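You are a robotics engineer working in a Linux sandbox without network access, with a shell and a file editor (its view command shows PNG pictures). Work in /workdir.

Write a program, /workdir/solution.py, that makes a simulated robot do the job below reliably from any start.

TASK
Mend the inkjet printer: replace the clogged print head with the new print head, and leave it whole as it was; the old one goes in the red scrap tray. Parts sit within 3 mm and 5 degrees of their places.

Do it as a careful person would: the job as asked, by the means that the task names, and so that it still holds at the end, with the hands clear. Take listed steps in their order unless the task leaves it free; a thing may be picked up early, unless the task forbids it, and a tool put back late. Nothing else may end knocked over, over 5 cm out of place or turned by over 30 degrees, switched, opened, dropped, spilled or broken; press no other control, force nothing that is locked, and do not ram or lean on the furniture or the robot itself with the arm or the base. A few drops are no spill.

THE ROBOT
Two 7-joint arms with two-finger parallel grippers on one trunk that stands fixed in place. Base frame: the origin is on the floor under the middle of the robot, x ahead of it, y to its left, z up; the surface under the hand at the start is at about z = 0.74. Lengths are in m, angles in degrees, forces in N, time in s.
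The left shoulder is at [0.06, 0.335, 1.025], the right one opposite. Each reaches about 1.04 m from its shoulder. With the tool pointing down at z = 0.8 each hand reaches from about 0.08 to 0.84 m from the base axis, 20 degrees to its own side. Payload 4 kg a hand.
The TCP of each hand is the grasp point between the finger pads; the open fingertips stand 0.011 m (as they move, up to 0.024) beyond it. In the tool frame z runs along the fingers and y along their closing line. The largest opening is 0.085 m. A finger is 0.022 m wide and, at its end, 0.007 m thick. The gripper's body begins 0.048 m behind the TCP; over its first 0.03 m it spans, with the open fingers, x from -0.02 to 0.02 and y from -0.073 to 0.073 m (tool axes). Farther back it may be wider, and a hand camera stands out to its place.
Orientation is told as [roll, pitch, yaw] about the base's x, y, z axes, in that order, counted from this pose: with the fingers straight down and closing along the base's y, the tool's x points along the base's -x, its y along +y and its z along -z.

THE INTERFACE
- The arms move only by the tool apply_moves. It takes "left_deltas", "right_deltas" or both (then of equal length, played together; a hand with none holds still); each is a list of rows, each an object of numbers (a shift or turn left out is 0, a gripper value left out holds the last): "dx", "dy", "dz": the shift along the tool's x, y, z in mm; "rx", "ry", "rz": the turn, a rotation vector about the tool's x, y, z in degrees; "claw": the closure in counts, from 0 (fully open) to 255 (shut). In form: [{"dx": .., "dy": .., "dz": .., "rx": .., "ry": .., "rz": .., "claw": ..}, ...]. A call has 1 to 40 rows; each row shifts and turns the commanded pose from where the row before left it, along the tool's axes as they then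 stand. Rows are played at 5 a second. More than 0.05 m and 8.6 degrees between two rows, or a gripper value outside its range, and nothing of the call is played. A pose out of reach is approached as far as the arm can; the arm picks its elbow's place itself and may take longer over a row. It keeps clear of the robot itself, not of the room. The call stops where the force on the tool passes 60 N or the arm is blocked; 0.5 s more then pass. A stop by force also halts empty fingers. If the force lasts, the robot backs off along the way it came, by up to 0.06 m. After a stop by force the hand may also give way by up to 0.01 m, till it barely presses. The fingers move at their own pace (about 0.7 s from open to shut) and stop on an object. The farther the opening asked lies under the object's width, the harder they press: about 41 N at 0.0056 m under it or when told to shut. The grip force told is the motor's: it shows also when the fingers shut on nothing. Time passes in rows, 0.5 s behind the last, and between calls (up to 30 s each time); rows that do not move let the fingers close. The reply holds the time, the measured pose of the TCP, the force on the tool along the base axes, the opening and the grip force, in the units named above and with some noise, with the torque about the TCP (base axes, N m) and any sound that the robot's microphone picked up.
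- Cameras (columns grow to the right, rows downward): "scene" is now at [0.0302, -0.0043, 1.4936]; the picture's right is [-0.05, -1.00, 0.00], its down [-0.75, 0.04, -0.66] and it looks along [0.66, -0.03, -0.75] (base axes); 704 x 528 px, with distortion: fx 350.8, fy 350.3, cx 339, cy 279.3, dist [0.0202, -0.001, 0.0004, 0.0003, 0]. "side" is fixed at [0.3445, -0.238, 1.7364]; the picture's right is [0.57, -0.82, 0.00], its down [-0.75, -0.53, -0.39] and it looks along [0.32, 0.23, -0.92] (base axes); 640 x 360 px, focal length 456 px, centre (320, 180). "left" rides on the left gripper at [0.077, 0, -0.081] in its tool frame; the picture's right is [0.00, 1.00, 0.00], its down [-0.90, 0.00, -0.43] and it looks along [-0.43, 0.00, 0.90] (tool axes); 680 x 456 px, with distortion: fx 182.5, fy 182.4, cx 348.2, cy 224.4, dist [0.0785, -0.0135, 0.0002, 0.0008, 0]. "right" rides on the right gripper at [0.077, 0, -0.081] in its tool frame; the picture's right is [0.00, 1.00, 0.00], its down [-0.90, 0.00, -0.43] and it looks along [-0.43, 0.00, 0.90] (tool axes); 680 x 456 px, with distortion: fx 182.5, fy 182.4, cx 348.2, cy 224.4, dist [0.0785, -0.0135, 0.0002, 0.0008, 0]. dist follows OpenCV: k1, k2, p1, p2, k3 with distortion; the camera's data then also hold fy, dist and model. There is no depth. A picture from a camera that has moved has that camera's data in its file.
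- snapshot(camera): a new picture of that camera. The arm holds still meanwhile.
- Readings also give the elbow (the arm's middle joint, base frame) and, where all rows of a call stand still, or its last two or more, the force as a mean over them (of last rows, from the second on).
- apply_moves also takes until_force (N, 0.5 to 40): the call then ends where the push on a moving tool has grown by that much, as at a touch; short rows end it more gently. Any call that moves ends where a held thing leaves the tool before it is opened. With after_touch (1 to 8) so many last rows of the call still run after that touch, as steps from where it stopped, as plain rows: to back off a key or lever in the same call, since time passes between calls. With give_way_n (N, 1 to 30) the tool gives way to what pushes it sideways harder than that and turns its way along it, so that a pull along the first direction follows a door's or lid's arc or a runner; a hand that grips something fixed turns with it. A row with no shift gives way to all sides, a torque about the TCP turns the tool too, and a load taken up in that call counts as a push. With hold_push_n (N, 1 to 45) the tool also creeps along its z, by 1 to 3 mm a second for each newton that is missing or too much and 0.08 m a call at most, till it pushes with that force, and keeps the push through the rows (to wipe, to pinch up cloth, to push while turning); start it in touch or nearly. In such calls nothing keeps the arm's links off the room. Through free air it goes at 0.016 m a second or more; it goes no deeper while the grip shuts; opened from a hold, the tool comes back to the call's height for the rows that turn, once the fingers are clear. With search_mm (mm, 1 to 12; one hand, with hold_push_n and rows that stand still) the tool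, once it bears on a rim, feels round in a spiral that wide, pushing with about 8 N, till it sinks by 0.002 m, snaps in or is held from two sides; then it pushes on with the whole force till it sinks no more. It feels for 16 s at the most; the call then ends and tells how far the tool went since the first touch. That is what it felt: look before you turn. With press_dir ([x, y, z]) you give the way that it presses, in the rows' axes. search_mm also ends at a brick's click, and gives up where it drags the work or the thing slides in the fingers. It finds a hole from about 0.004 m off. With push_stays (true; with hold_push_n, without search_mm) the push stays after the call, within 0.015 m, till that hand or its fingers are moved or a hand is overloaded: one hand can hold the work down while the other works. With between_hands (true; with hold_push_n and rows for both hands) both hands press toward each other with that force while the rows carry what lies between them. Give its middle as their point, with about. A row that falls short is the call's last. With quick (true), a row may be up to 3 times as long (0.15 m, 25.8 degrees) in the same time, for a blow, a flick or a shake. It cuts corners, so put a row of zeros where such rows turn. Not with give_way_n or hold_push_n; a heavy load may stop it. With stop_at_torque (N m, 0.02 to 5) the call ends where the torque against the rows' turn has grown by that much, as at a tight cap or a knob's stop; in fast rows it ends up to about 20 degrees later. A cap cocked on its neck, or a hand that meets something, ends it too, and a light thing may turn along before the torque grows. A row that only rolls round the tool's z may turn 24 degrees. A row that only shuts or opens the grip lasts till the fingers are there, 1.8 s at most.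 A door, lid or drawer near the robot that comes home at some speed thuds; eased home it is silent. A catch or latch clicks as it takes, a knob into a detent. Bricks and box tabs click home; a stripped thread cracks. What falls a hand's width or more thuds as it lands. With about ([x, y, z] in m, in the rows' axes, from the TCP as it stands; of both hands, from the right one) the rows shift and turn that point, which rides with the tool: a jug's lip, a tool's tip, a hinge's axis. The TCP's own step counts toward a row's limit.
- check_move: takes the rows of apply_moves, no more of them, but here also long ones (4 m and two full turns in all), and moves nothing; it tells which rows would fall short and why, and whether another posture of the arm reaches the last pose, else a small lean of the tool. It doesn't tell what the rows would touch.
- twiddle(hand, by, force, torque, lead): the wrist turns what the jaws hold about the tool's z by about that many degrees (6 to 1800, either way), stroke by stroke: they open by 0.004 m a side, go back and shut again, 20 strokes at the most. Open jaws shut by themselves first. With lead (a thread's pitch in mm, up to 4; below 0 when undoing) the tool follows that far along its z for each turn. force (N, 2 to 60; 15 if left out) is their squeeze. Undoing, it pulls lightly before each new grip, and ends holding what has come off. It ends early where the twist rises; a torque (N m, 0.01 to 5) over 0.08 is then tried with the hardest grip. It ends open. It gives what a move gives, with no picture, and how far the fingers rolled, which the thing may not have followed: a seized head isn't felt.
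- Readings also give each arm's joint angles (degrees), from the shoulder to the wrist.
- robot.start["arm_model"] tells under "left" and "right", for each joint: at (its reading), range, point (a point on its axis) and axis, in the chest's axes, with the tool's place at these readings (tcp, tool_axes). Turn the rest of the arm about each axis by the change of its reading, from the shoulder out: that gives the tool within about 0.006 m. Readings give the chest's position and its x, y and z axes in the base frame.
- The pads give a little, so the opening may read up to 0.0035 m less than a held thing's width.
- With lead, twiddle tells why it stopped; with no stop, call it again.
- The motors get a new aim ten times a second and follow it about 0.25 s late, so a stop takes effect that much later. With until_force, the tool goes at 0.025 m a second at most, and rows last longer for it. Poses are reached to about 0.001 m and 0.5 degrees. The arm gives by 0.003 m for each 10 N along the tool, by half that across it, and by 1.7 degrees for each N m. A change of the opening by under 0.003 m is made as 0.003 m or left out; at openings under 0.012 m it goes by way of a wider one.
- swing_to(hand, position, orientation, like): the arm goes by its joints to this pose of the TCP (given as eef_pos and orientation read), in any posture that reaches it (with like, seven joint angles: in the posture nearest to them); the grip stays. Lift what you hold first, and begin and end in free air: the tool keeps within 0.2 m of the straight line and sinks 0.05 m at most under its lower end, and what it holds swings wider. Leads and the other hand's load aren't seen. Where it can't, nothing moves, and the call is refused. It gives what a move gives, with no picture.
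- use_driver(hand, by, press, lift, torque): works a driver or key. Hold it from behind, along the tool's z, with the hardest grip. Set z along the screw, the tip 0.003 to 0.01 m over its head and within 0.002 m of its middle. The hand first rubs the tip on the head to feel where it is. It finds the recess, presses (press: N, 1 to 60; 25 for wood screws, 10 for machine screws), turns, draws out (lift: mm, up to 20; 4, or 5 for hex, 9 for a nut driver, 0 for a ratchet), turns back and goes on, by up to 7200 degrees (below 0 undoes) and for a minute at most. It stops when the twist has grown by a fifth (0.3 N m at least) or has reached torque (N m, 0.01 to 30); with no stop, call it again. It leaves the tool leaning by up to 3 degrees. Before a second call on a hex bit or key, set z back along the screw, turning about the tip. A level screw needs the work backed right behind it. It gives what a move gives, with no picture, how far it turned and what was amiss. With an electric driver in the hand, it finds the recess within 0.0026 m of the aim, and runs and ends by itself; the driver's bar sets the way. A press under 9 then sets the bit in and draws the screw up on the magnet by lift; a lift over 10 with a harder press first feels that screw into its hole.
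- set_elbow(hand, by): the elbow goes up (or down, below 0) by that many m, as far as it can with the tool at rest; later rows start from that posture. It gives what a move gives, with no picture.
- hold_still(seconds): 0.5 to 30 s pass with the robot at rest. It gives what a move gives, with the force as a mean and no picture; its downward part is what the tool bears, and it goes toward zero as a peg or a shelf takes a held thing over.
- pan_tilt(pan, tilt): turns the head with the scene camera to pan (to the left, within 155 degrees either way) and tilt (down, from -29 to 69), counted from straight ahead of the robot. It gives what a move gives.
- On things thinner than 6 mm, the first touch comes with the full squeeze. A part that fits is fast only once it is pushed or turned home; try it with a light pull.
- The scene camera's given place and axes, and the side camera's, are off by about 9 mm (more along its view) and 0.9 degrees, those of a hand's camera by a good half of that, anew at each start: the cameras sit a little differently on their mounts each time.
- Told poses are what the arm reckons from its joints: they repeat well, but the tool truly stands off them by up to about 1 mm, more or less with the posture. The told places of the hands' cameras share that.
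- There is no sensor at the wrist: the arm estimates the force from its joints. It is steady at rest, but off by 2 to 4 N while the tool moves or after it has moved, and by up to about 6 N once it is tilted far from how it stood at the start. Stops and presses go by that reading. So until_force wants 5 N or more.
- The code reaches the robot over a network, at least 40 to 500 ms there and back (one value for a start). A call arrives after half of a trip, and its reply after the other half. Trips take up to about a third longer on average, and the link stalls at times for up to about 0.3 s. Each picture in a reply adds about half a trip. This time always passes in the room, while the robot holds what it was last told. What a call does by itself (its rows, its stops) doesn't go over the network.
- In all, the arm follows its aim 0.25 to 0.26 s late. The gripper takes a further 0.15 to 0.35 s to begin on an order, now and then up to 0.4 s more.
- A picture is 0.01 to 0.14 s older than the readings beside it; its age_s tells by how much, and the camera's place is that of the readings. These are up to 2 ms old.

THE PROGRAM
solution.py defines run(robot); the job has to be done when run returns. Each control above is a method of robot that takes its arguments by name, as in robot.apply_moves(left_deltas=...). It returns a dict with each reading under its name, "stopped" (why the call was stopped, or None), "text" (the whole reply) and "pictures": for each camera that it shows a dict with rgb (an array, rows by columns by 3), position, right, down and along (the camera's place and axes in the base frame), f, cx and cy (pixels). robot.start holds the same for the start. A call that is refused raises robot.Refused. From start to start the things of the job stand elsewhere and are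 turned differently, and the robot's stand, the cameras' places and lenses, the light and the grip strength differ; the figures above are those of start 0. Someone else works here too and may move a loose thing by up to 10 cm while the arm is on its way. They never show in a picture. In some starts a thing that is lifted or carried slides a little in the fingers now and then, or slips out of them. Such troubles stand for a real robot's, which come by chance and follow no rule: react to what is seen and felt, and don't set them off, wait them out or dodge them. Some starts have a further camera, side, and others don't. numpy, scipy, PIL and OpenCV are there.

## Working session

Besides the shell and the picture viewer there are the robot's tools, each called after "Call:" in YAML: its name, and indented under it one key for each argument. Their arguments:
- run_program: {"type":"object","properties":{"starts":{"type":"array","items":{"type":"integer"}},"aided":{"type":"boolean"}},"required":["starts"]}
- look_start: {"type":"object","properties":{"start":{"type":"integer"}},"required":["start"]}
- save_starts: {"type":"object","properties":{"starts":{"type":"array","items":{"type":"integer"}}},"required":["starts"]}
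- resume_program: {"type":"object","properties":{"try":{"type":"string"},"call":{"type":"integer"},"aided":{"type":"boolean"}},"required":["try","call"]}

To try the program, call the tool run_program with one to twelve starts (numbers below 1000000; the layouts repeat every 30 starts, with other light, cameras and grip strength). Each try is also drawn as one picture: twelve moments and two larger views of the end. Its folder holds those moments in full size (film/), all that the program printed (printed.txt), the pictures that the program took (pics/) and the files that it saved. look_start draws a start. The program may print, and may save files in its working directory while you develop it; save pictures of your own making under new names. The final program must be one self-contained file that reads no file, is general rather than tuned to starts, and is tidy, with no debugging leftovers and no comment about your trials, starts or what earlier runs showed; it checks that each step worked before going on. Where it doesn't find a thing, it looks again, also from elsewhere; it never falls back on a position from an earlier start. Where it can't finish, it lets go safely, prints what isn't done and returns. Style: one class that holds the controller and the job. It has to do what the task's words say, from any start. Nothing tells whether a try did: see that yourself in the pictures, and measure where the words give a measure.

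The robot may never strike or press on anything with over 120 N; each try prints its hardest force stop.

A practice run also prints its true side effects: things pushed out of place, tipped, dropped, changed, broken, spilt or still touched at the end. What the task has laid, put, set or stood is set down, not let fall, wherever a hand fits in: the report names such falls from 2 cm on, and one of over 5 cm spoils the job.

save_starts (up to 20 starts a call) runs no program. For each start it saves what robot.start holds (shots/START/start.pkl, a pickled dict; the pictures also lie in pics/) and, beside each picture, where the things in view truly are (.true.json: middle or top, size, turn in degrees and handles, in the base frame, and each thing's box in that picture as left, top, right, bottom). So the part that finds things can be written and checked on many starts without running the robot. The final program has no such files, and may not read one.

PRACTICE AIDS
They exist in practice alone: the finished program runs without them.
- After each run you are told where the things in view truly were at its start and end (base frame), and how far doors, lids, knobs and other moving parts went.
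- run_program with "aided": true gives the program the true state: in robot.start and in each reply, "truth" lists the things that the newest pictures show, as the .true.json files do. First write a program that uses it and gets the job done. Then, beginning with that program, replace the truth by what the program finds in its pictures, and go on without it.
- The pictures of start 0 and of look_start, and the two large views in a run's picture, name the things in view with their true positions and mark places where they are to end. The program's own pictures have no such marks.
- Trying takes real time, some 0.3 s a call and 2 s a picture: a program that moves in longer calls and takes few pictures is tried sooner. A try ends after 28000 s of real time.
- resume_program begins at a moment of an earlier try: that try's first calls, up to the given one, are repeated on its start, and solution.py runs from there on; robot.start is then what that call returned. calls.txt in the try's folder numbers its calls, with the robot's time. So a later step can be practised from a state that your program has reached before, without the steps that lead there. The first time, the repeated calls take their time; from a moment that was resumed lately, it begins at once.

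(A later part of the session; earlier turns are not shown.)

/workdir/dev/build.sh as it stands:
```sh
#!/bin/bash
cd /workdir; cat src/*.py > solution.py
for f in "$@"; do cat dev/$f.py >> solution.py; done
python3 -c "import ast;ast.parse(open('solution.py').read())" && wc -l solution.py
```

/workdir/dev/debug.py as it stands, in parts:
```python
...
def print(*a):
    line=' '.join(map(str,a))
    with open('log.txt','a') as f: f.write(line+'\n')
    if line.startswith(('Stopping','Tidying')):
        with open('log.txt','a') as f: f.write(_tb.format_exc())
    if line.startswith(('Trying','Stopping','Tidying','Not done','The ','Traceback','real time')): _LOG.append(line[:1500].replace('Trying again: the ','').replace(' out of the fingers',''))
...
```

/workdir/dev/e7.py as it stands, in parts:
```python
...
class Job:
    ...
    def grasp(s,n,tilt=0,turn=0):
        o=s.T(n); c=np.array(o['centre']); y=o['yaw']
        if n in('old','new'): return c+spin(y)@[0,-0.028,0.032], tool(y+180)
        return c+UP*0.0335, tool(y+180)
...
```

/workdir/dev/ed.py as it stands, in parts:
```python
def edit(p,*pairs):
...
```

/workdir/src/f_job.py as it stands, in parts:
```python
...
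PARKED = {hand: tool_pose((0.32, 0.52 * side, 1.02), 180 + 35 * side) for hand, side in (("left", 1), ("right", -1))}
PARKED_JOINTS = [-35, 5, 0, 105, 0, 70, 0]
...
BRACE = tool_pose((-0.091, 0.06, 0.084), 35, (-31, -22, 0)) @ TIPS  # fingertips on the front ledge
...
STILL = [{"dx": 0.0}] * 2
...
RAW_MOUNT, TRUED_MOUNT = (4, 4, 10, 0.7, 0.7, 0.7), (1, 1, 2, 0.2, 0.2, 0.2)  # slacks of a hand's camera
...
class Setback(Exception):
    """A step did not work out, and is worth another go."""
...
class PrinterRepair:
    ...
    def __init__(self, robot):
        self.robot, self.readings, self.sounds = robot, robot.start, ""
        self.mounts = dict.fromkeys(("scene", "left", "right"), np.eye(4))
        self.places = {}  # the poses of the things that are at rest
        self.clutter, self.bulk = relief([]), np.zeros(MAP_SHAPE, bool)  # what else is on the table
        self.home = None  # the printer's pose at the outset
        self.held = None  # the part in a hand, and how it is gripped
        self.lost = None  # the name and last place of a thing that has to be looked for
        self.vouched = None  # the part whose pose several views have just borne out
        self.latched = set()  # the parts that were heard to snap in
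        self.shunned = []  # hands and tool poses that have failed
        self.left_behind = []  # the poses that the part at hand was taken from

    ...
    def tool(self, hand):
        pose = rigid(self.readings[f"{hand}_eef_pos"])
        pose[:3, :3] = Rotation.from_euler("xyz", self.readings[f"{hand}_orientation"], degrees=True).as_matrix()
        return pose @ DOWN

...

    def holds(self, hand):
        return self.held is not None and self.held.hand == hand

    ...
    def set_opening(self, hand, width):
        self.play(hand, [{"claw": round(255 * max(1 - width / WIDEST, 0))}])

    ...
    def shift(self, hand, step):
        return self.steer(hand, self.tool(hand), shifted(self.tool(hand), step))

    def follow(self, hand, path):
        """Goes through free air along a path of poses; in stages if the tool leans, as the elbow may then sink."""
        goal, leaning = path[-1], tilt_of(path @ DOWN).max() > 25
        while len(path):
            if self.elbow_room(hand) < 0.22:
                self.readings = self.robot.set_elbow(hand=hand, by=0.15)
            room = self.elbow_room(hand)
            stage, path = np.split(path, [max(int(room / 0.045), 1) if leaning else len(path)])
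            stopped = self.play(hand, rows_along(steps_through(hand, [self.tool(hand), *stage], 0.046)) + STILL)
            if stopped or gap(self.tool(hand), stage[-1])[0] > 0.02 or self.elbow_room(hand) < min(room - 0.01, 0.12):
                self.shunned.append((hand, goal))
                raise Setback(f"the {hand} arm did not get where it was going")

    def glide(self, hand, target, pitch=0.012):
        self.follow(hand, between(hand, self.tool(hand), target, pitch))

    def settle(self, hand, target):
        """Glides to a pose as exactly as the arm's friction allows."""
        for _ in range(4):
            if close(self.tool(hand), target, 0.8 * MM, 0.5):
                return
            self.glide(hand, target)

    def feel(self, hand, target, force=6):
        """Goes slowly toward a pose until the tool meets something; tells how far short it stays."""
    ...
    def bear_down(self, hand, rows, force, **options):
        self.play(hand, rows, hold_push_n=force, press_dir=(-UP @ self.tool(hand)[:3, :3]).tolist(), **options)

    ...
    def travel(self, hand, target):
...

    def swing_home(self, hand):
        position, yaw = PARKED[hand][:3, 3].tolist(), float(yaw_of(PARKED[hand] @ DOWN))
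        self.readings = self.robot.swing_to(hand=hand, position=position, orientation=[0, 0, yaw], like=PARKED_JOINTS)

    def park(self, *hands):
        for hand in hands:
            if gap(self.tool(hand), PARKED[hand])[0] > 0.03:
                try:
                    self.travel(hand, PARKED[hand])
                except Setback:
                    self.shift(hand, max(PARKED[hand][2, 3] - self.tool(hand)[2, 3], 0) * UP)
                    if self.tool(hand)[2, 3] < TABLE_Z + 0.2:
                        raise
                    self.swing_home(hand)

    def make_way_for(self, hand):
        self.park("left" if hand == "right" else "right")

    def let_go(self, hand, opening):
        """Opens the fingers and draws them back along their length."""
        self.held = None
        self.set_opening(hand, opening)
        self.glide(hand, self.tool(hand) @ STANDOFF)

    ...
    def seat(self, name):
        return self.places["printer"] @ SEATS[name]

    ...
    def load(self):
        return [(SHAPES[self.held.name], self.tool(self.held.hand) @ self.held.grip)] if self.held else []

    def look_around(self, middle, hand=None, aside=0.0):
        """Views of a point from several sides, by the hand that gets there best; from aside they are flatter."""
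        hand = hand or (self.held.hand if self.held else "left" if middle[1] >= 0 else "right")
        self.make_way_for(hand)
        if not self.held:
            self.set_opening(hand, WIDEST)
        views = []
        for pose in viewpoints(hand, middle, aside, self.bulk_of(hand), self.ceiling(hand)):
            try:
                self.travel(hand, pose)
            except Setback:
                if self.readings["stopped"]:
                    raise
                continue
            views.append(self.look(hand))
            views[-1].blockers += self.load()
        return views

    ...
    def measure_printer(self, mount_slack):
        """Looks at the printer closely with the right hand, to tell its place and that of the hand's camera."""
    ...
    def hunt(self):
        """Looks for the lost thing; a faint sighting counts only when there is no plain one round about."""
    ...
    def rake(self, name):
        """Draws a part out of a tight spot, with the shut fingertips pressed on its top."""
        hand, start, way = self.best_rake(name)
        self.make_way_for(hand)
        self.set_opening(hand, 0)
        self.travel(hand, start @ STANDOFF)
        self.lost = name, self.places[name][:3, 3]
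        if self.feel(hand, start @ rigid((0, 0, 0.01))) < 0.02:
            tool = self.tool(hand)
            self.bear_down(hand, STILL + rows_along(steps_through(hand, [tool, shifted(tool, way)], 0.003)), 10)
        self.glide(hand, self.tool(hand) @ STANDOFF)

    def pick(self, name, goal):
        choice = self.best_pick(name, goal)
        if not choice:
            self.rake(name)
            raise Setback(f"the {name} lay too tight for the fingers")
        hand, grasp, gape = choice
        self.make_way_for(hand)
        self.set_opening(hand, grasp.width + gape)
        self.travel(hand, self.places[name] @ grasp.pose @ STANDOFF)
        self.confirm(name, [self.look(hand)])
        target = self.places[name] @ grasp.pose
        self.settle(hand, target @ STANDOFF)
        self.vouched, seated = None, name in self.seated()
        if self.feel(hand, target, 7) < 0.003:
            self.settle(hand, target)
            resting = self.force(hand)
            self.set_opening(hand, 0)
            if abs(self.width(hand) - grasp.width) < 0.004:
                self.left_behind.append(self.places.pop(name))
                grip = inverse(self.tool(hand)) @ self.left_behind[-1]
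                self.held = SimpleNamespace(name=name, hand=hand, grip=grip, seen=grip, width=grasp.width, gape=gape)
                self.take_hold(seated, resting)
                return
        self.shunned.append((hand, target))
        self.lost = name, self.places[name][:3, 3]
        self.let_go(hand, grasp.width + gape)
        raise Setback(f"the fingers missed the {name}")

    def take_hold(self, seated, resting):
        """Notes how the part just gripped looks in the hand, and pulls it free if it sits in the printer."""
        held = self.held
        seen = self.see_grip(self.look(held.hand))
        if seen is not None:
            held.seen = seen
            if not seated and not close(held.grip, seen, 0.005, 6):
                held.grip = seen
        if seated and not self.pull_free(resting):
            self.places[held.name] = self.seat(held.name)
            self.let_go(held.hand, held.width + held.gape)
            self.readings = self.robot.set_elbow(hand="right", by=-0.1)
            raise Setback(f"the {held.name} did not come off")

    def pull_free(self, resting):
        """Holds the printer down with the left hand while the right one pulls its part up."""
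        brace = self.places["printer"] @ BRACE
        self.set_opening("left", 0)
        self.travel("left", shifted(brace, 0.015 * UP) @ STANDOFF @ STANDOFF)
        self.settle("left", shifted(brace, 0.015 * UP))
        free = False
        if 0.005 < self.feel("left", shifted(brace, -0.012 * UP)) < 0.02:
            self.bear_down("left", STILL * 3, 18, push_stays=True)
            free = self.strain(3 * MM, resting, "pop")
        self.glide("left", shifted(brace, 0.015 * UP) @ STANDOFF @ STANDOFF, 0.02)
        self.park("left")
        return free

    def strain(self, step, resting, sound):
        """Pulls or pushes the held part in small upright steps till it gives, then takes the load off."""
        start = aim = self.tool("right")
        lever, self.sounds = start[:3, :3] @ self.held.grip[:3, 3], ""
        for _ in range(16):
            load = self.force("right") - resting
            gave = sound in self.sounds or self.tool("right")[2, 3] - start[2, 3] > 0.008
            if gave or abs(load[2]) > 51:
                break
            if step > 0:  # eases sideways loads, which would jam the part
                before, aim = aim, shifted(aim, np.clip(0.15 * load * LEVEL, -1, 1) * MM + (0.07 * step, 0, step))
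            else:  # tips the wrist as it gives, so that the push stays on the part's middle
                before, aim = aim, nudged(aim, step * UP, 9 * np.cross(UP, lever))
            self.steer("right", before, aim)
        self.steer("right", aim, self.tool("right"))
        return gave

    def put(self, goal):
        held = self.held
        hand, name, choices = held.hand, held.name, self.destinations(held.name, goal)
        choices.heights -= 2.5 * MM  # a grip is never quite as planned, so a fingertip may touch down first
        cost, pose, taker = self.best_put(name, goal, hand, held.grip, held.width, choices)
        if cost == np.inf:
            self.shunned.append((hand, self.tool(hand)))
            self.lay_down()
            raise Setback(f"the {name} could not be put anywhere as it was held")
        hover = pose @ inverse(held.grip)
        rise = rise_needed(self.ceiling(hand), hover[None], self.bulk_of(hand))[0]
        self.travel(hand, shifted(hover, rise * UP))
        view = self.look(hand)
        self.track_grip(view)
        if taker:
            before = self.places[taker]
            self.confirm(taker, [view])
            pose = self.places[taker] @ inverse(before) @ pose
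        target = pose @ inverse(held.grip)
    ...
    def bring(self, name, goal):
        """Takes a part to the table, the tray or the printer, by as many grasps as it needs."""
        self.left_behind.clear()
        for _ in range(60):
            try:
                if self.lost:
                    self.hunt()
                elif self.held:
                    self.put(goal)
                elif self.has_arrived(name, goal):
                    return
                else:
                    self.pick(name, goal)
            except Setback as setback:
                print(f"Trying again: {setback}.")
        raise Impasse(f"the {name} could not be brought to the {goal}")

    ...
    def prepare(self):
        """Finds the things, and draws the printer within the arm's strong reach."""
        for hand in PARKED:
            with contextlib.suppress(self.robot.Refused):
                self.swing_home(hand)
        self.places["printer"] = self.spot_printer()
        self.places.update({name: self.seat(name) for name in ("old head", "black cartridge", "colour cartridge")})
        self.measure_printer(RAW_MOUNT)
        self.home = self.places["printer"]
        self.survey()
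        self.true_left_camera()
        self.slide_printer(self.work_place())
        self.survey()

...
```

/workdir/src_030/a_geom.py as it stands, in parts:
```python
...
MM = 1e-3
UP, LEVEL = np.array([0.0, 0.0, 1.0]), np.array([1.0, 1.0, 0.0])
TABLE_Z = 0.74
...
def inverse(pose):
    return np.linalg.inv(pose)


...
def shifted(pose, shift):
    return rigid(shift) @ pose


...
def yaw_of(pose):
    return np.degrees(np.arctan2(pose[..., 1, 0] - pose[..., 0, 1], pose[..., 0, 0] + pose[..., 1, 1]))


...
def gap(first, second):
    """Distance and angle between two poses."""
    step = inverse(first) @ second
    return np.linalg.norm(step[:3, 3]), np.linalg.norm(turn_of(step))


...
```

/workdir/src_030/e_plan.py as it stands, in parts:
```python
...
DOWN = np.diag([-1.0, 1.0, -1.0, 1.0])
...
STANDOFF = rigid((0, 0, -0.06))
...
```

```bash
cd /workdir; cat > dev/p60.py <<'EOF'
from ed import edit
edit('/workdir/src/f_job.py',
('''        self.vouched = None  # the part whose pose several views have just borne out
''','''        self.knocked = False  # whether an arm has met something unforeseen, which may be a shifted printer
        self.vouched = None  # the part whose pose several views have just borne out
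'''),
('''    def holds(self, hand):
''','''    def wound_up(self, hand):
        """Whether a parked arm has got into a posture that leads it toward the ends of its joints' ranges."""
        joints = self.readings[f"{hand}_joint angles"]
        return joints[0] > 15 or joints[1] < 0 or np.abs(joints).max() > 125

    def holds(self, hand):
'''),
('''                self.shunned.append((hand, goal))
                raise Setback(f"the {hand} arm did not get where it was going")
''','''                self.shunned.append((hand, goal))
                self.knocked |= stopped
                raise Setback(f"the {hand} arm did not get where it was going")
'''),
(('''    def swing_home(self, hand):
''','''    def make_way_for('''),'''    def swing_home(self, hand):
        """Takes an arm by its joints to its parking place and its easiest posture, if there is a way."""
        spot, yaw = PARKED[hand][:3, 3].tolist(), float(yaw_of(PARKED[hand] @ DOWN))
        with contextlib.suppress(self.robot.Refused):
            self.readings = self.robot.swing_to(hand=hand, position=spot, orientation=[0, 0, yaw], like=PARKED_JOINTS)

    def parked(self, hand):
        return gap(self.tool(hand), PARKED[hand])[0] < 0.03

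    def park(self, *hands):
        for hand in [hand for hand in hands if not self.parked(hand)]:
            try:
                self.travel(hand, PARKED[hand])
            except Setback:
                self.shift(hand, max(PARKED[hand][2, 3] - self.tool(hand)[2, 3], 0) * UP)
                if self.tool(hand)[2, 3] > TABLE_Z + 0.2:
                    self.swing_home(hand)
                if not self.parked(hand):
                    raise
            if self.wound_up(hand) and not self.holds(hand):
                self.swing_home(hand)

'''),
('''        if self.feel(hand, target, 7) < 0.003:
            self.settle(hand, target)
''','''        short = self.feel(hand, target, 7)
        if short < 0.003:
            self.settle(hand, target)
'''),
('''        self.lost = name, self.places[name][:3, 3]
        self.let_go(hand, grasp.width + gape)
''','''        self.lost, self.knocked = (name, self.places[name][:3, 3]), short > 0.01
        self.let_go(hand, grasp.width + gape)
'''),
(('''        if seated and not self.pull_free(resting):
''','''    def strain('''),'''        if seated and not self.pull_free(resting):
            self.readings = self.robot.set_elbow(hand="right", by=-0.1)
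            raise Setback(f"the {held.name} did not come off")

    def pull_free(self, resting):
        """Holds the printer down with the left hand while the right one pulls its part up, or else lets it sit."""
        held, free = self.held, False
        above = shifted(self.places["printer"] @ BRACE, 0.015 * UP)
        try:
            self.set_opening("left", 0)
            self.travel("left", above @ STANDOFF @ STANDOFF)
            self.settle("left", above)
            if 0.005 < self.feel("left", shifted(above, -0.027 * UP)) < 0.02:
                self.bear_down("left", STILL * 3, 18, push_stays=True)
                free = self.strain(3 * MM, resting, "pop")
            self.glide("left", above @ STANDOFF @ STANDOFF, 0.02)
        finally:
            if self.held and not free:
                self.places[held.name] = self.seat(held.name)
                self.let_go("right", held.width + held.gape)
            self.park("left")
        return free

'''),
('''        hover = pose @ inverse(held.grip)
''','''        self.make_way_for(hand)
        hover = pose @ inverse(held.grip)
'''),
('''                if self.lost:
                    self.hunt()
''','''                if self.knocked:
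                    self.knocked = False
                    self.measure_printer(TRUED_MOUNT)
                elif self.lost:
                    self.hunt()
'''),
('''        for hand in PARKED:
            with contextlib.suppress(self.robot.Refused):
                self.swing_home(hand)
''','''        for hand in PARKED:
            self.swing_home(hand)
'''),
)
EOF
cd dev && python3 p60.py && cd .. && diff src_030/f_job.py src/f_job.py; awk 'length>120' src/*.py
```

```text
40a41
>         self.knocked = False  # whether an arm has met something unforeseen, which may be a shifted printer
62a64,68
>     def wound_up(self, hand):
>         """Whether a parked arm has got into a posture that leads it toward the ends of its joints' ranges."""
>         joints = self.readings[f"{hand}_joint angles"]
>         return joints[0] > 15 or joints[1] < 0 or np.abs(joints).max() > 125
> 
100a107
>                 self.knocked |= stopped
154,155c161,167
<         position, yaw = PARKED[hand][:3, 3].tolist(), float(yaw_of(PARKED[hand] @ DOWN))
<         self.readings = self.robot.swing_to(hand=hand, position=position, orientation=[0, 0, yaw], like=PARKED_JOINTS)
---
>         """Takes an arm by its joints to its parking place and its easiest posture, if there is a way."""
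>         spot, yaw = PARKED[hand][:3, 3].tolist(), float(yaw_of(PARKED[hand] @ DOWN))
>         with contextlib.suppress(self.robot.Refused):
>             self.readings = self.robot.swing_to(hand=hand, position=spot, orientation=[0, 0, yaw], like=PARKED_JOINTS)
> 
>     def parked(self, hand):
>         return gap(self.tool(hand), PARKED[hand])[0] < 0.03
158,165c170,175
<         for hand in hands:
<             if gap(self.tool(hand), PARKED[hand])[0] > 0.03:
<                 try:
<                     self.travel(hand, PARKED[hand])
<                 except Setback:
<                     self.shift(hand, max(PARKED[hand][2, 3] - self.tool(hand)[2, 3], 0) * UP)
<                     if self.tool(hand)[2, 3] < TABLE_Z + 0.2:
<                         raise
---
>         for hand in [hand for hand in hands if not self.parked(hand)]:
>             try:
>                 self.travel(hand, PARKED[hand])
>             except Setback:
>                 self.shift(hand, max(PARKED[hand][2, 3] - self.tool(hand)[2, 3], 0) * UP)
>                 if self.tool(hand)[2, 3] > TABLE_Z + 0.2:
166a177,180
>                 if not self.parked(hand):
>                     raise
>             if self.wound_up(hand) and not self.holds(hand):
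>                 self.swing_home(hand)
497c511,512
<         if self.feel(hand, target, 7) < 0.003:
---
>         short = self.feel(hand, target, 7)
>         if short < 0.003:
508c523
<         self.lost = name, self.places[name][:3, 3]
---
>         self.lost, self.knocked = (name, self.places[name][:3, 3]), short > 0.01
521,522d535
<             self.places[held.name] = self.seat(held.name)
<             self.let_go(held.hand, held.width + held.gape)
527,537c540,555
<         """Holds the printer down with the left hand while the right one pulls its part up."""
<         brace = self.places["printer"] @ BRACE
<         self.set_opening("left", 0)
<         self.travel("left", shifted(brace, 0.015 * UP) @ STANDOFF @ STANDOFF)
<         self.settle("left", shifted(brace, 0.015 * UP))
<         free = False
<         if 0.005 < self.feel("left", shifted(brace, -0.012 * UP)) < 0.02:
<             self.bear_down("left", STILL * 3, 18, push_stays=True)
<             free = self.strain(3 * MM, resting, "pop")
<         self.glide("left", shifted(brace, 0.015 * UP) @ STANDOFF @ STANDOFF, 0.02)
<         self.park("left")
---
>         """Holds the printer down with the left hand while the right one pulls its part up, or else lets it sit."""
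>         held, free = self.held, False
>         above = shifted(self.places["printer"] @ BRACE, 0.015 * UP)
>         try:
>             self.set_opening("left", 0)
>             self.travel("left", above @ STANDOFF @ STANDOFF)
>             self.settle("left", above)
>             if 0.005 < self.feel("left", shifted(above, -0.027 * UP)) < 0.02:
>                 self.bear_down("left", STILL * 3, 18, push_stays=True)
>                 free = self.strain(3 * MM, resting, "pop")
>             self.glide("left", above @ STANDOFF @ STANDOFF, 0.02)
>         finally:
>             if self.held and not free:
>                 self.places[held.name] = self.seat(held.name)
>                 self.let_go("right", held.width + held.gape)
>             self.park("left")
565a584
>         self.make_way_for(hand)
623c642,645
<                 if self.lost:
---
>                 if self.knocked:
>                     self.knocked = False
>                     self.measure_printer(TRUED_MOUNT)
>                 elif self.lost:
687,688c709
<             with contextlib.suppress(self.robot.Refused):
<                 self.swing_home(hand)
---
>             self.swing_home(hand)
```

```bash
cd /workdir; python3 - <<'EOF'
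import glob,json
seen={}
for f in sorted(glob.glob('shots/*/pics/*scene*.true.json')):
    d=json.load(open(f))
    for o in (d if isinstance(d,list) else d.get('things',d)):
        if isinstance(o,dict):
            seen.setdefault(o['name'],[]).append(o)
for k,v in seen.items():
    o=v[0]; print(k,len(v),{a:b for a,b in o.items() if a in('centre','size','top')})
EOF
ls runs/031_start25 | tail -n 12; grep -c . runs/031_start25/log.txt
```

```text
new print head 30 {'centre': [0.768, 0.072, 0.765], 'size': [0.053, 0.064, 0.05]}
black ink cartridge 30 {'centre': [0.671, -0.224, 0.85], 'size': [0.021, 0.053, 0.052]}
colour ink cartridge 30 {'centre': [0.671, -0.251, 0.85], 'size': [0.031, 0.053, 0.052]}
clogged print head 30 {'centre': [0.666, -0.24, 0.835], 'size': [0.053, 0.064, 0.05]}
scrap tray 30 {'top': [0.62, 0.055, 0.744], 'size': [0.124, 0.124]}
red scrap tray 29 {'centre': [0.62, 0.055, 0.755], 'size': [0.13, 0.13, 0.03]}
inkjet printer 28 {'centre': [0.69, -0.24, 0.802], 'size': [0.38, 0.25, 0.125]}
key cap 34 {'centre': [0.573, -0.661, 0.746], 'size': [0.018, 0.018, 0.012]}
leaflet 2 {'centre': [0.9, 0.175, 0.873], 'size': [0.42, 0.193, 0.265]}
084_right.pkl
085_right.pkl
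086_right.pkl
087_right.pkl
calls.txt
clutter.npz
film
film.png
log.txt
pics
printed.txt
solution.py
614
```

View /workdir/runs/031_start25/film.png

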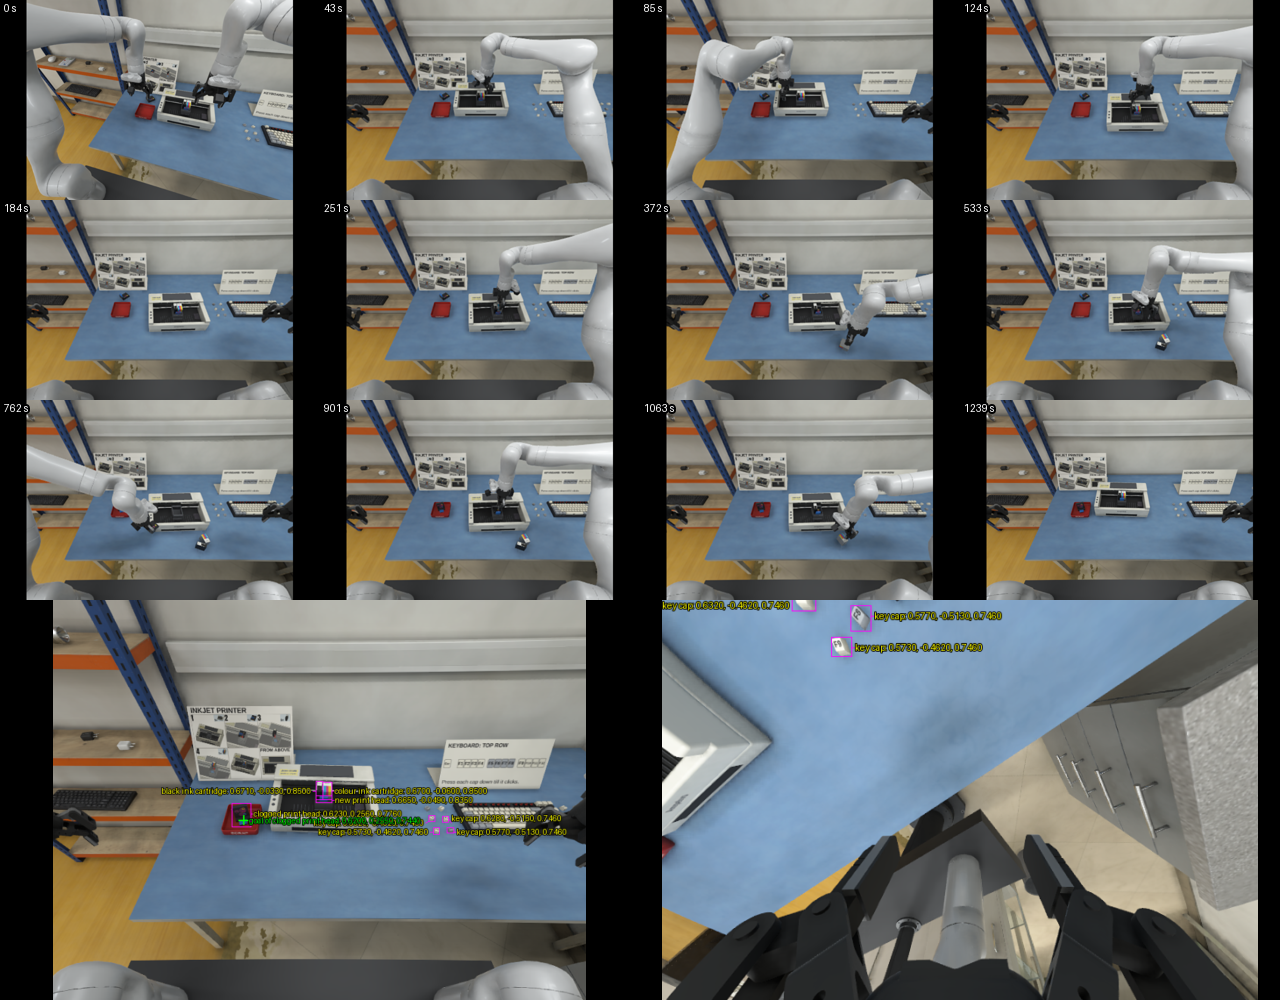

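```bash
cd /workdir; grep -v "sighting\|twin\|fit share\|#" runs/031_start25/log.txt | cut -c1-200 | grep -A12 "old head" | head -n 70; cat runs/031_start25/printed.txt | cut -c1-900
```

```text
PICK old head tray right seating True w 8 gape 0.018 p[515.9, -146.8, 866.6] yaw 92.0 tilt 0.1 0.4 s
    look 040_right
  confirm old head
  confirmed old head: p[543.8, -146.0, 835.1] yaw 2.0 tilt 0.1
    look 041_right
  grip known old head: p[543.8, -146.0, 835.1] yaw 2.0 tilt 0.1
  grip seen  old head: p[543.5, -145.3, 833.2] yaw 2.0 tilt 0.9 | vs ref 2.0 mm 0.8 deg
PUT old head tray
Trying again: the old head TESTDROP.
HUNT ('old head', array([ 0.43049487, -0.09746518,  0.86575237]))
    look 042_right
    look 043_right
    look 044_right
  found old head: p[412.0, -143.8, 771.6] yaw 4.5 tilt 90.5 45 s
PICK old head tray left seating False w 52 gape 0.02 p[420.7, -143.1, 803.9] yaw -175.5 tilt 15.5 1.9 s
    look 045_left
  confirm old head
  confirmed old head: p[410.5, -144.9, 771.6] yaw 5.1 tilt 90.6
    look 046_left
  grip known old head: p[410.5, -144.9, 771.6] yaw 5.1 tilt 90.6
  grip seen  old head: p[410.7, -144.9, 770.3] yaw 5.1 tilt 89.9 | vs ref 1.4 mm 0.7 deg
PUT old head tray
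    look 047_left
  grip known old head: p[622.0, 260.0, 795.9] yaw 15.0 tilt 89.7
  confirm tray
  confirmed tray: p[620.9, 256.3, 737.8] yaw -0.1 tilt 0.5
    look 048_left
  confirm old head
  confirmed old head: p[622.6, 256.5, 773.7] yaw 14.3 tilt 89.7
PICK new head printer left seating False w 52 gape 0.02 p[748.0, 281.5, 776.6] yaw 133.8 tilt 14.4 2.3 s
    look 049_left
  confirm new head
  confirmed new head: p[769.1, 255.9, 764.1] yaw -46.2 tilt 0.6
    look 050_left
  grip known new head: p[769.1, 255.9, 764.1] yaw -46.2 tilt 0.6
  grip seen  new head: p[769.3, 255.7, 763.0] yaw -46.3 tilt 1.1 | vs ref 1.1 mm 0.5 deg
PUT new head printer
    look 051_left
  grip known new head: p[360.9, -52.8, 777.5] yaw -45.1 tilt 0.2
  grip seen  new head: p[361.9, -53.9, 773.7] yaw -45.1 tilt 7.6 | vs ref 3.0 mm 7.1 deg
    look 052_left
--
  confirm old head
  confirmed old head: p[622.6, 256.1, 775.2] yaw 15.3 tilt 90.0
The new head and both cartridges are seated, and the old head lies in the tray.
SLIDE to p[666.5, -39.1, 740.1] yaw 0.0 tilt 0.0
    look 082_right
    look 083_right
    look 084_right
  measured printer: p[671.5, -47.8, 739.8] yaw -3.6 tilt 0.1 mount p[3.9, -3.1, 11.1] r[0.1, 0.3, 0.5]
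    look 085_right
    look 086_right
    look 087_right
  measured printer: p[665.8, -47.5, 739.8] yaw -2.3 tilt 0.1 mount p[3.9, -3.0, 10.7] r[0.1, 0.3, 0.5]
real time 1622 s, cpu 359 s
colour cartridge TESTDROP. | black cartridge TESTDROP. | old head TESTDROP. | new head TESTDROP. | colour cartridge TESTDROP. | The new head and both cartridges are seated, and the old head lies in the tray. | real time 1622 s, cpu 359 s
```

```bash
cd /workdir; sed -n 300,326p runs/031_start13/calls.txt | cut -c1-160; cd dev; python3 mkresume.py 031_start13 063_right '[("old head","tray"),("new head","printer"),("black cartridge","printer"),("colour cartridge","printer")]'; cd ..; dev/build.sh debug cont
```

```text
300 828.7 s apply_moves
301 829.9 s apply_moves
302 831.1 s apply_moves
303 833.1 s apply_moves
304 833.2 s snapshot
305 835.2 s check_move
306 838.0 s apply_moves
307 841.5 s apply_moves
308 844.1 s apply_moves
309 845.5 s apply_moves
310 845.8 s check_move
311 850.0 s apply_moves
312 850.1 s snapshot
313 851.6 s apply_moves
314 852.8 s apply_moves
315 857.6 s apply_moves
316 858.8 s apply_moves
317 860.0 s apply_moves
318 861.2 s apply_moves
319 862.6 s apply_moves
320 862.7 s snapshot
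321 865.6 s apply_moves
322 866.0 s check_move
323 869.5 s apply_moves
324 873.3 s apply_moves
325 875.8 s apply_moves
326 877.8 s apply_moves
1682 solution.py
```

Call:
resume_program:
  try: "031_start13"
  call: 312

```text
start 13: the program ran to its end; ended at 1330 s after 230 calls; force stops 0; side effects: none; picture: runs/032_start13/film.png
truly, at the start (base frame, m): new print head middle [0.789, 0.153, 0.765], turned 16.0 degrees; black ink cartridge middle [0.671, -0.124, 0.85], turned -90.0 degrees; colour ink cartridge middle [0.671, -0.151, 0.85], turned -90.0 degrees; clogged print head middle [0.666, -0.14, 0.835], turned -90.0 degrees; scrap tray top [0.62, 0.155, 0.744], turned -90.0 degrees; inkjet printer middle [0.69, -0.14, 0.802], turned -90.0 degrees; red scrap tray middle [0.62, 0.155, 0.755], turned -90.0 degrees; key cap middle [0.573, -0.561, 0.746], turned -116.0 degrees
truly, at the end (base frame, m): new print head middle [0.666, -0.143, 0.835], turned -92.0 degrees; black ink cartridge middle [0.672, -0.127, 0.85], turned -92.0 degrees; colour ink cartridge middle [0.671, -0.155, 0.85], turned -91.0 degrees; clogged print head middle [0.619, 0.155, 0.769], turned 150.0 degrees; scrap tray top [0.62, 0.155, 0.744], turned -90.0 degrees; key cap middle [0.573, -0.561, 0.746], turned -116.0 degrees; key cap middle [0.577, -0.613, 0.746], turned -79.0 degrees; key cap middle [0.632, -0.562, 0.746], turned -125.0 degrees; key cap middle [0.628, -0.615, 0.746], turned -107.0 degrees
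left arm did not get where it was going. | The job is done
```

```bash
cd /workdir; head -n 45 runs/032_start13/log.txt | cut -c1-230; grep -c "swing" runs/032_start13/log.txt; grep "swing" runs/032_start13/log.txt | cut -c1-200
```

```text
PICK old head tray right seating True w 8 gape 0.018 p[528.6, -191.8, 866.4] yaw 89.8 tilt 0.1 0.2 s
      #1 apply r 1 t 851.2 [0.529, -0.1926, 0.9263] [-0.2, -0.2, 89.8] F [0.7, 0.1, -2.4] w 0.0253 j [-9, 37, -43, 88, 27, 66, -129] e 1.3621   
      #3 apply r 5 t 853.1 [0.5283, -0.1915, 0.9267] [-0.2, 0.3, 89.8] F [1.5, 0.5, -2.6] w 0.0253 j [-9, 37, -42, 88, 27, 66, -129] e 1.3619   
    look 001_right
  confirm old head
    fit share 0.87 mount p[0.0, 0.0, 0.0] r[0.0, 0.0, 0.0]
  confirmed old head: p[556.3, -192.1, 834.6] yaw -0.2 tilt 0.1
      #5 apply r 21 t 858.3 [0.5284, -0.1914, 0.8659] [-0.1, -0.1, 89.7] F [0.6, 0.7, -1.7] w 0.0253 j [-8, 42, -40, 92, 30, 57, -132] e 1.342 {'until_force': 7}  
      #6 apply r 1 t 859.7 [0.528, -0.1916, 0.8661] [0.2, -0.1, 89.8] F [0.1, 1.0, -2.1] w 0.0084 j [-8, 42, -40, 92, 30, 58, -132] e 1.3412   
    look 002_right
  grip known old head: p[556.3, -192.1, 834.6] yaw -0.2 tilt 0.1
  grip seen  old head: p[556.2, -192.0, 833.3] yaw -0.2 tilt 1.1 | vs ref 1.3 mm 1.0 deg
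      #8 apply l 1 t 862.6 [0.3198, 0.5202, 1.0193] [0.1, -0.1, -145.2] F [2.0, -1.2, -0.9] w 0.0 j [34, 10, 82, 109, -10, 70, 16] e 1.4381   
      #10 apply l 15 t 866.5 [0.3604, 0.2719, 0.9925] [3.4, 16.0, 138.5] F [3.0, -0.8, 1.2] w 0.0 j [69, -12, 63, 124, -2, 50, 38] e 1.438   
      #11 apply l 16 t 870.4 [0.4029, 0.0022, 0.9623] [-32.4, 10.5, 50.7] F [3.8, -0.8, 2.8] w 0.0 j [168, -16, 125, 124, 17, 14, 73] e 1.4299   
      #12 apply l 6 t 872.9 [0.4141, -0.0593, 0.9522] [-38.2, -0.4, 35.3] F [2.5, 0.2, 2.9] w 0.0 j [176, -28, 119, 122, 80, 19, 27] e 1.3991   
      #13 apply l 13 t 874.9 [0.4409, -0.0954, 0.8959] [-38.1, -0.3, 34.7] F [2.6, 0.1, 2.5] w 0.0 j [175, -65, 93, 118, 105, 58, 21] e 1.2102   
      #14 apply r 1 t 876.5 [0.5281, -0.1917, 0.8662] [0.1, -0.1, 89.8] F [0.4, 0.4, -2.0] w 0.0253 j [-8, 42, -40, 92, 30, 58, -132] e 1.3411   
      #15 apply r 7 t 878.5 [0.528, -0.1915, 0.926] [0.2, -0.1, 89.8] F [1.9, 0.7, -2.6] w 0.0253 j [-9, 38, -43, 87, 27, 66, -129] e 1.361   
      #17 apply l 10 t 881.4 [0.4106, 0.0586, 0.9308] [-20.8, 19.8, 76.1] F [1.6, -1.6, 1.3] w 0.0 j [152, -59, 78, 126, 80, 61, -6] e 1.249   
      #18 apply l 11 t 884.2 [0.3707, 0.2564, 0.9713] [3.7, 16.0, 138.4] F [1.2, -1.3, -0.6] w 0.0 j [117, -54, 63, 126, 50, 71, -29] e 1.2789   
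      #19 apply l 11 t 887.0 [0.3324, 0.4539, 1.0108] [3.6, 1.7, -164.4] F [2.4, -2.1, -0.6] w 0.0 j [87, -48, 65, 114, 41, 87, -47] e 1.3119   
      #20 apply l 6 t 888.8 [0.32, 0.52, 1.0197] [0.2, -0.1, -144.9] F [1.5, -0.3, 1.7] w 0.0 j [81, -45, 70, 109, 42, 90, -53] e 1.3258   
      #21 swing l 0 t 894.8 [0.3204, 0.5199, 1.0199] [0.1, 0.2, -145.2] F [1.1, -1.8, 1.1] w 0.0 j [-36, 4, 1, 108, 0, 68, 2] e 1.4451   
Trying again: the left arm did not get where it was going.
PICK old head tray right seating True w 8 gape 0.018 p[528.3, -192.0, 866.3] yaw 89.8 tilt 0.1 0.0 s
      #22 apply r 1 t 895.6 [0.5281, -0.1915, 0.926] [0.2, -0.1, 89.8] F [3.0, 1.3, -2.0] w 0.0253 j [-9, 38, -43, 87, 27, 66, -129] e 1.3612   
      #24 apply r 5 t 897.5 [0.5281, -0.1915, 0.926] [0.2, -0.1, 89.8] F [3.0, 1.3, -1.9] w 0.0253 j [-9, 38, -43, 87, 27, 66, -129] e 1.3612   
    look 003_right
  confirm old head
    fit share 0.87 mount p[0.0, 0.0, 0.0] r[0.0, 0.0, 0.0]
  confirmed old head: p[556.2, -192.4, 834.7] yaw -0.1 tilt 0.1
      #26 apply r 3 t 899.1 [0.5285, -0.1929, 0.9265] [-0.3, -0.1, 89.8] F [2.7, 1.1, -1.2] w 0.0253 j [-9, 37, -43, 88, 27, 65, -129] e 1.3629   
      #27 apply r 21 t 903.9 [0.5293, -0.1931, 0.8652] [-0.3, -0.1, 89.8] F [2.2, -1.0, -0.9] w 0.0253 j [-8, 42, -40, 92, 31, 57, -132] e 1.342 {'until_force': 7}  
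      #28 apply r 3 t 905.1 [0.528, -0.1917, 0.8666] [0.2, 0.4, 89.8] F [2.3, -1.0, -1.5] w 0.0253 j [-7, 42, -40, 92, 30, 58, -132] e 1.342   
      #29 apply r 3 t 906.3 [0.5281, -0.1931, 0.8667] [-0.3, -0.1, 89.8] F [2.4, 0.2, -2.3] w 0.0253 j [-8, 41, -40, 93, 30, 57, -132] e 1.343   
      #30 apply r 3 t 907.5 [0.5286, -0.1919, 0.8666] [0.0, -0.1, 90.1] F [2.8, 0.4, -2.6] w 0.0253 j [-8, 42, -40, 92, 30, 58, -132] e 1.3421   
      #31 apply r 1 t 908.9 [0.5279, -0.192, 0.8664] [0.1, -0.1, 90.1] F [0.8, 0.4, -2.4] w 0.0084 j [-8, 42, -40, 92, 30, 58, -132] e 1.3421   
    look 004_right
  grip known old head: p[556.2, -192.4, 834.7] yaw -0.1 tilt 0.1
  grip seen  old head: p[556.1, -191.7, 833.1] yaw -0.1 tilt 0.7 | vs ref 1.7 mm 0.7 deg
      #33 apply l 1 t 911.0 [0.3203, 0.5198, 1.0201] [0.0, 0.2, -145.2] F [2.0, -1.1, 1.5] w 0.0 j [-36, 4, 1, 108, 0, 68, 2] e 1.4451   
      #35 apply l 15 t 914.9 [0.361, 0.2719, 0.9936] [3.4, 15.8, 138.4] F [2.3, 0.0, 0.5] w 0.0 j [-18, -3, -14, 122, -18, 53, 56] e 1.445   
      #36 apply l 16 t 918.7 [0.4032, 0.0015, 0.9632] [-32.6, 10.7, 51.1] F [0.6, -1.0, 1.2] w 0.0 j [10, 14, -32, 122, -7, 13, 93] e 1.4342   
      #37 apply l 6 t 920.5 [0.415, -0.0597, 0.9517] [-38.0, -0.3, 35.0] F [3.4, -0.6, 2.2] w 0.0 j [26, 19, -22, 119, 7, 5, 94] e 1.423   
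1
      #21 swing l 0 t 894.8 [0.3204, 0.5199, 1.0199] [0.1, 0.2, -145.2] F [1.1, -1.8, 1.1] w 0.0 j [-36, 4, 1, 108, 0, 68, 2] e 1.4451   
```

```bash
cd /workdir; grep -n "" runs/031_start13/log.txt | sed -n 556,580p | cut -c1-200
```

```text
556:      #429 apply l 3 t 1148.1 [0.3862, -0.0383, 0.7877] [-0.2, 29.1, 121.4] F [-3.4, 16.4, 3.7] w 0.0532 j [175, -83, 92, 128, -67, -73, 110] e 1.0841   
557:      #430 apply l 10 t 1149.2 [0.386, -0.0384, 0.7866] [-0.3, 29.2, 121.3] F [1.7, -1.1, 1.6] w 0.0532 j [175, -82, 93, 128, -67, -71, 109] e 1.0911 {'until_force': 6} stopped in row 3 (left hand
558:      #431 apply l 10 t 1150.5 [0.3871, -0.0386, 0.7838] [-0.4, 29.2, 121.5] F [2.3, 0.9, -0.3] w 0.0532 j [175, -82, 94, 128, -66, -71, 109] e 1.089 {'until_force': 6} stopped in row 3 (left hand
559:      #432 apply l 9 t 1151.6 [0.3871, -0.0385, 0.7836] [-0.6, 29.6, 121.2] F [-0.1, 3.3, 1.8] w 0.0532 j [175, -82, 94, 128, -66, -71, 109] e 1.0889 {'until_force': 6} stopped in row 3 (left hand
560:      #433 apply l 1 t 1152.8 [0.3862, -0.0404, 0.7837] [-0.1, 29.3, 120.9] F [1.7, -0.3, -0.8] w 0.0684 j [175, -82, 94, 128, -66, -71, 110] e 1.0889   
561:      #434 apply l 7 t 1154.8 [0.3708, -0.0146, 0.8362] [-0.2, 29.5, 120.9] F [1.6, -0.7, 1.2] w 0.0684 j [172, -75, 87, 132, -76, -71, 110] e 1.1399   
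562:    look 079_left
563:  confirm new head
564:    sighting e 0.79 c 0.62 o 0.47 m 2.34 SURE p[377.9, -23.5, 764.4] yaw 120.7 tilt 0.0
565:  confirmed new head: p[377.9, -23.5, 764.4] yaw 120.7 tilt 0.0
566:PICK new head printer right seating True w 8 gape 0.02 p[392.1, -47.5, 796.1] yaw -149.3 tilt 0.0 3.9 s
567:      #437 apply l 8 t 1161.2 [0.358, 0.1261, 0.8942] [9.3, 19.8, 147.2] F [1.3, -1.0, 0.5] w 0.0684 j [149, -68, 70, 135, -103, -74, 104] e 1.1891   
568:      #438 apply l 9 t 1163.6 [0.3381, 0.3225, 0.9619] [9.4, 5.6, -179.1] F [1.0, -1.2, 1.8] w 0.0684 j [115, -65, 54, 127, -129, -90, 106] e 1.2071   
569:      #439 apply l 10 t 1166.2 [0.32, 0.5207, 1.0196] [0.1, -0.2, -145.2] F [2.3, -2.2, 0.0] w 0.0684 j [87, -56, 62, 109, -132, -100, 116] e 1.2669   
570:      #440 apply r 1 t 1167.4 [0.3179, -0.5177, 1.0221] [0.2, -0.1, 145.1] F [1.7, 0.8, -2.3] w 0.0272 j [-101, 26, -91, 106, 27, 76, -31] e 1.4049   
571:      #442 apply r 21 t 1172.5 [0.3911, -0.0477, 0.8566] [0.1, -0.1, -149.5] F [0.6, 1.5, -1.6] w 0.0272 j [3, 46, -61, 103, 47, 60, -52] e 1.318   
572:    look 080_right
573:  confirm new head
574:    sighting e 0.83 c 0.79 o 0.74 m 3.09 SURE p[378.1, -22.7, 764.0] yaw 120.6 tilt 0.1
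575:  confirmed new head: p[378.1, -22.7, 764.0] yaw 120.6 tilt 0.1
576:      #444 apply r 3 t 1175.3 [0.3928, -0.0464, 0.8553] [0.1, -0.1, -149.0] F [0.2, 1.0, -1.8] w 0.0272 j [4, 47, -61, 103, 47, 60, -52] e 1.317   
577:      #445 apply r 20 t 1178.7 [0.3923, -0.047, 0.8222] [0.0, -0.1, -149.6] F [1.0, -1.1, -1.9] w 0.0272 j [5, 49, -57, 105, 50, 56, -54] e 1.305 {'until_force': 7} stopped in row 13 (right hand):
578:      #446 apply r 9 t 1179.8 [0.3928, -0.0469, 0.822] [0.1, 0.1, -149.8] F [0.9, 0.6, -0.4] w 0.0272 j [6, 49, -57, 105, 50, 56, -55] e 1.3059 {'until_force': 7} stopped in row 2 (right hand): th
579:      #447 apply r 1 t 1180.6 [0.3927, -0.0471, 0.8219] [0.2, 0.1, -149.5] F [0.8, -1.3, 0.3] w 0.0276 j [6, 49, -57, 105, 50, 56, -54] e 1.3048   
580:      #448 apply r 7 t 1182.6 [0.3928, -0.0462, 0.8821] [0.1, 0.1, -149.3] F [-0.9, 2.5, -1.7] w 0.0272 j [3, 44, -62, 101, 43, 62, -49] e 1.3331   
```

```bash
cd /workdir/dev; python3 mkresume.py 031_start13 079_left '[("new head","printer"),("black cartridge","printer"),("colour cartridge","printer")]'; cd ..; dev/build.sh debug cont
```

```text
1682 solution.py
```

Call:
resume_program:
  try: "031_start13"
  call: 435

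```text
start 13: the program ran to its end; ended at 1606 s after 200 calls; force stops 0; side effects: none; picture: runs/033_start13/film.png
truly, at the start (base frame, m): new print head middle [0.789, 0.153, 0.765], turned 16.0 degrees; black ink cartridge middle [0.671, -0.124, 0.85], turned -90.0 degrees; colour ink cartridge middle [0.671, -0.151, 0.85], turned -90.0 degrees; clogged print head middle [0.666, -0.14, 0.835], turned -90.0 degrees; scrap tray top [0.62, 0.155, 0.744], turned -90.0 degrees; inkjet printer middle [0.69, -0.14, 0.802], turned -90.0 degrees; red scrap tray middle [0.62, 0.155, 0.755], turned -90.0 degrees; key cap middle [0.573, -0.561, 0.746], turned -116.0 degrees
truly, at the end (base frame, m): new print head middle [0.67, -0.141, 0.835], turned -92.0 degrees; black ink cartridge middle [0.676, -0.125, 0.85], turned -92.0 degrees; colour ink cartridge middle [0.675, -0.153, 0.85], turned -91.0 degrees; clogged print head middle [0.621, 0.156, 0.769], turned 16.0 degrees; scrap tray top [0.62, 0.155, 0.744], turned -90.0 degrees; key cap middle [0.573, -0.561, 0.746], turned -116.0 degrees; key cap middle [0.577, -0.613, 0.746], turned -79.0 degrees; key cap middle [0.632, -0.562, 0.746], turned -125.0 degrees; key cap middle [0.628, -0.615, 0.746], turned -107.0 degrees
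fingers missed the new head. | The job is done
```

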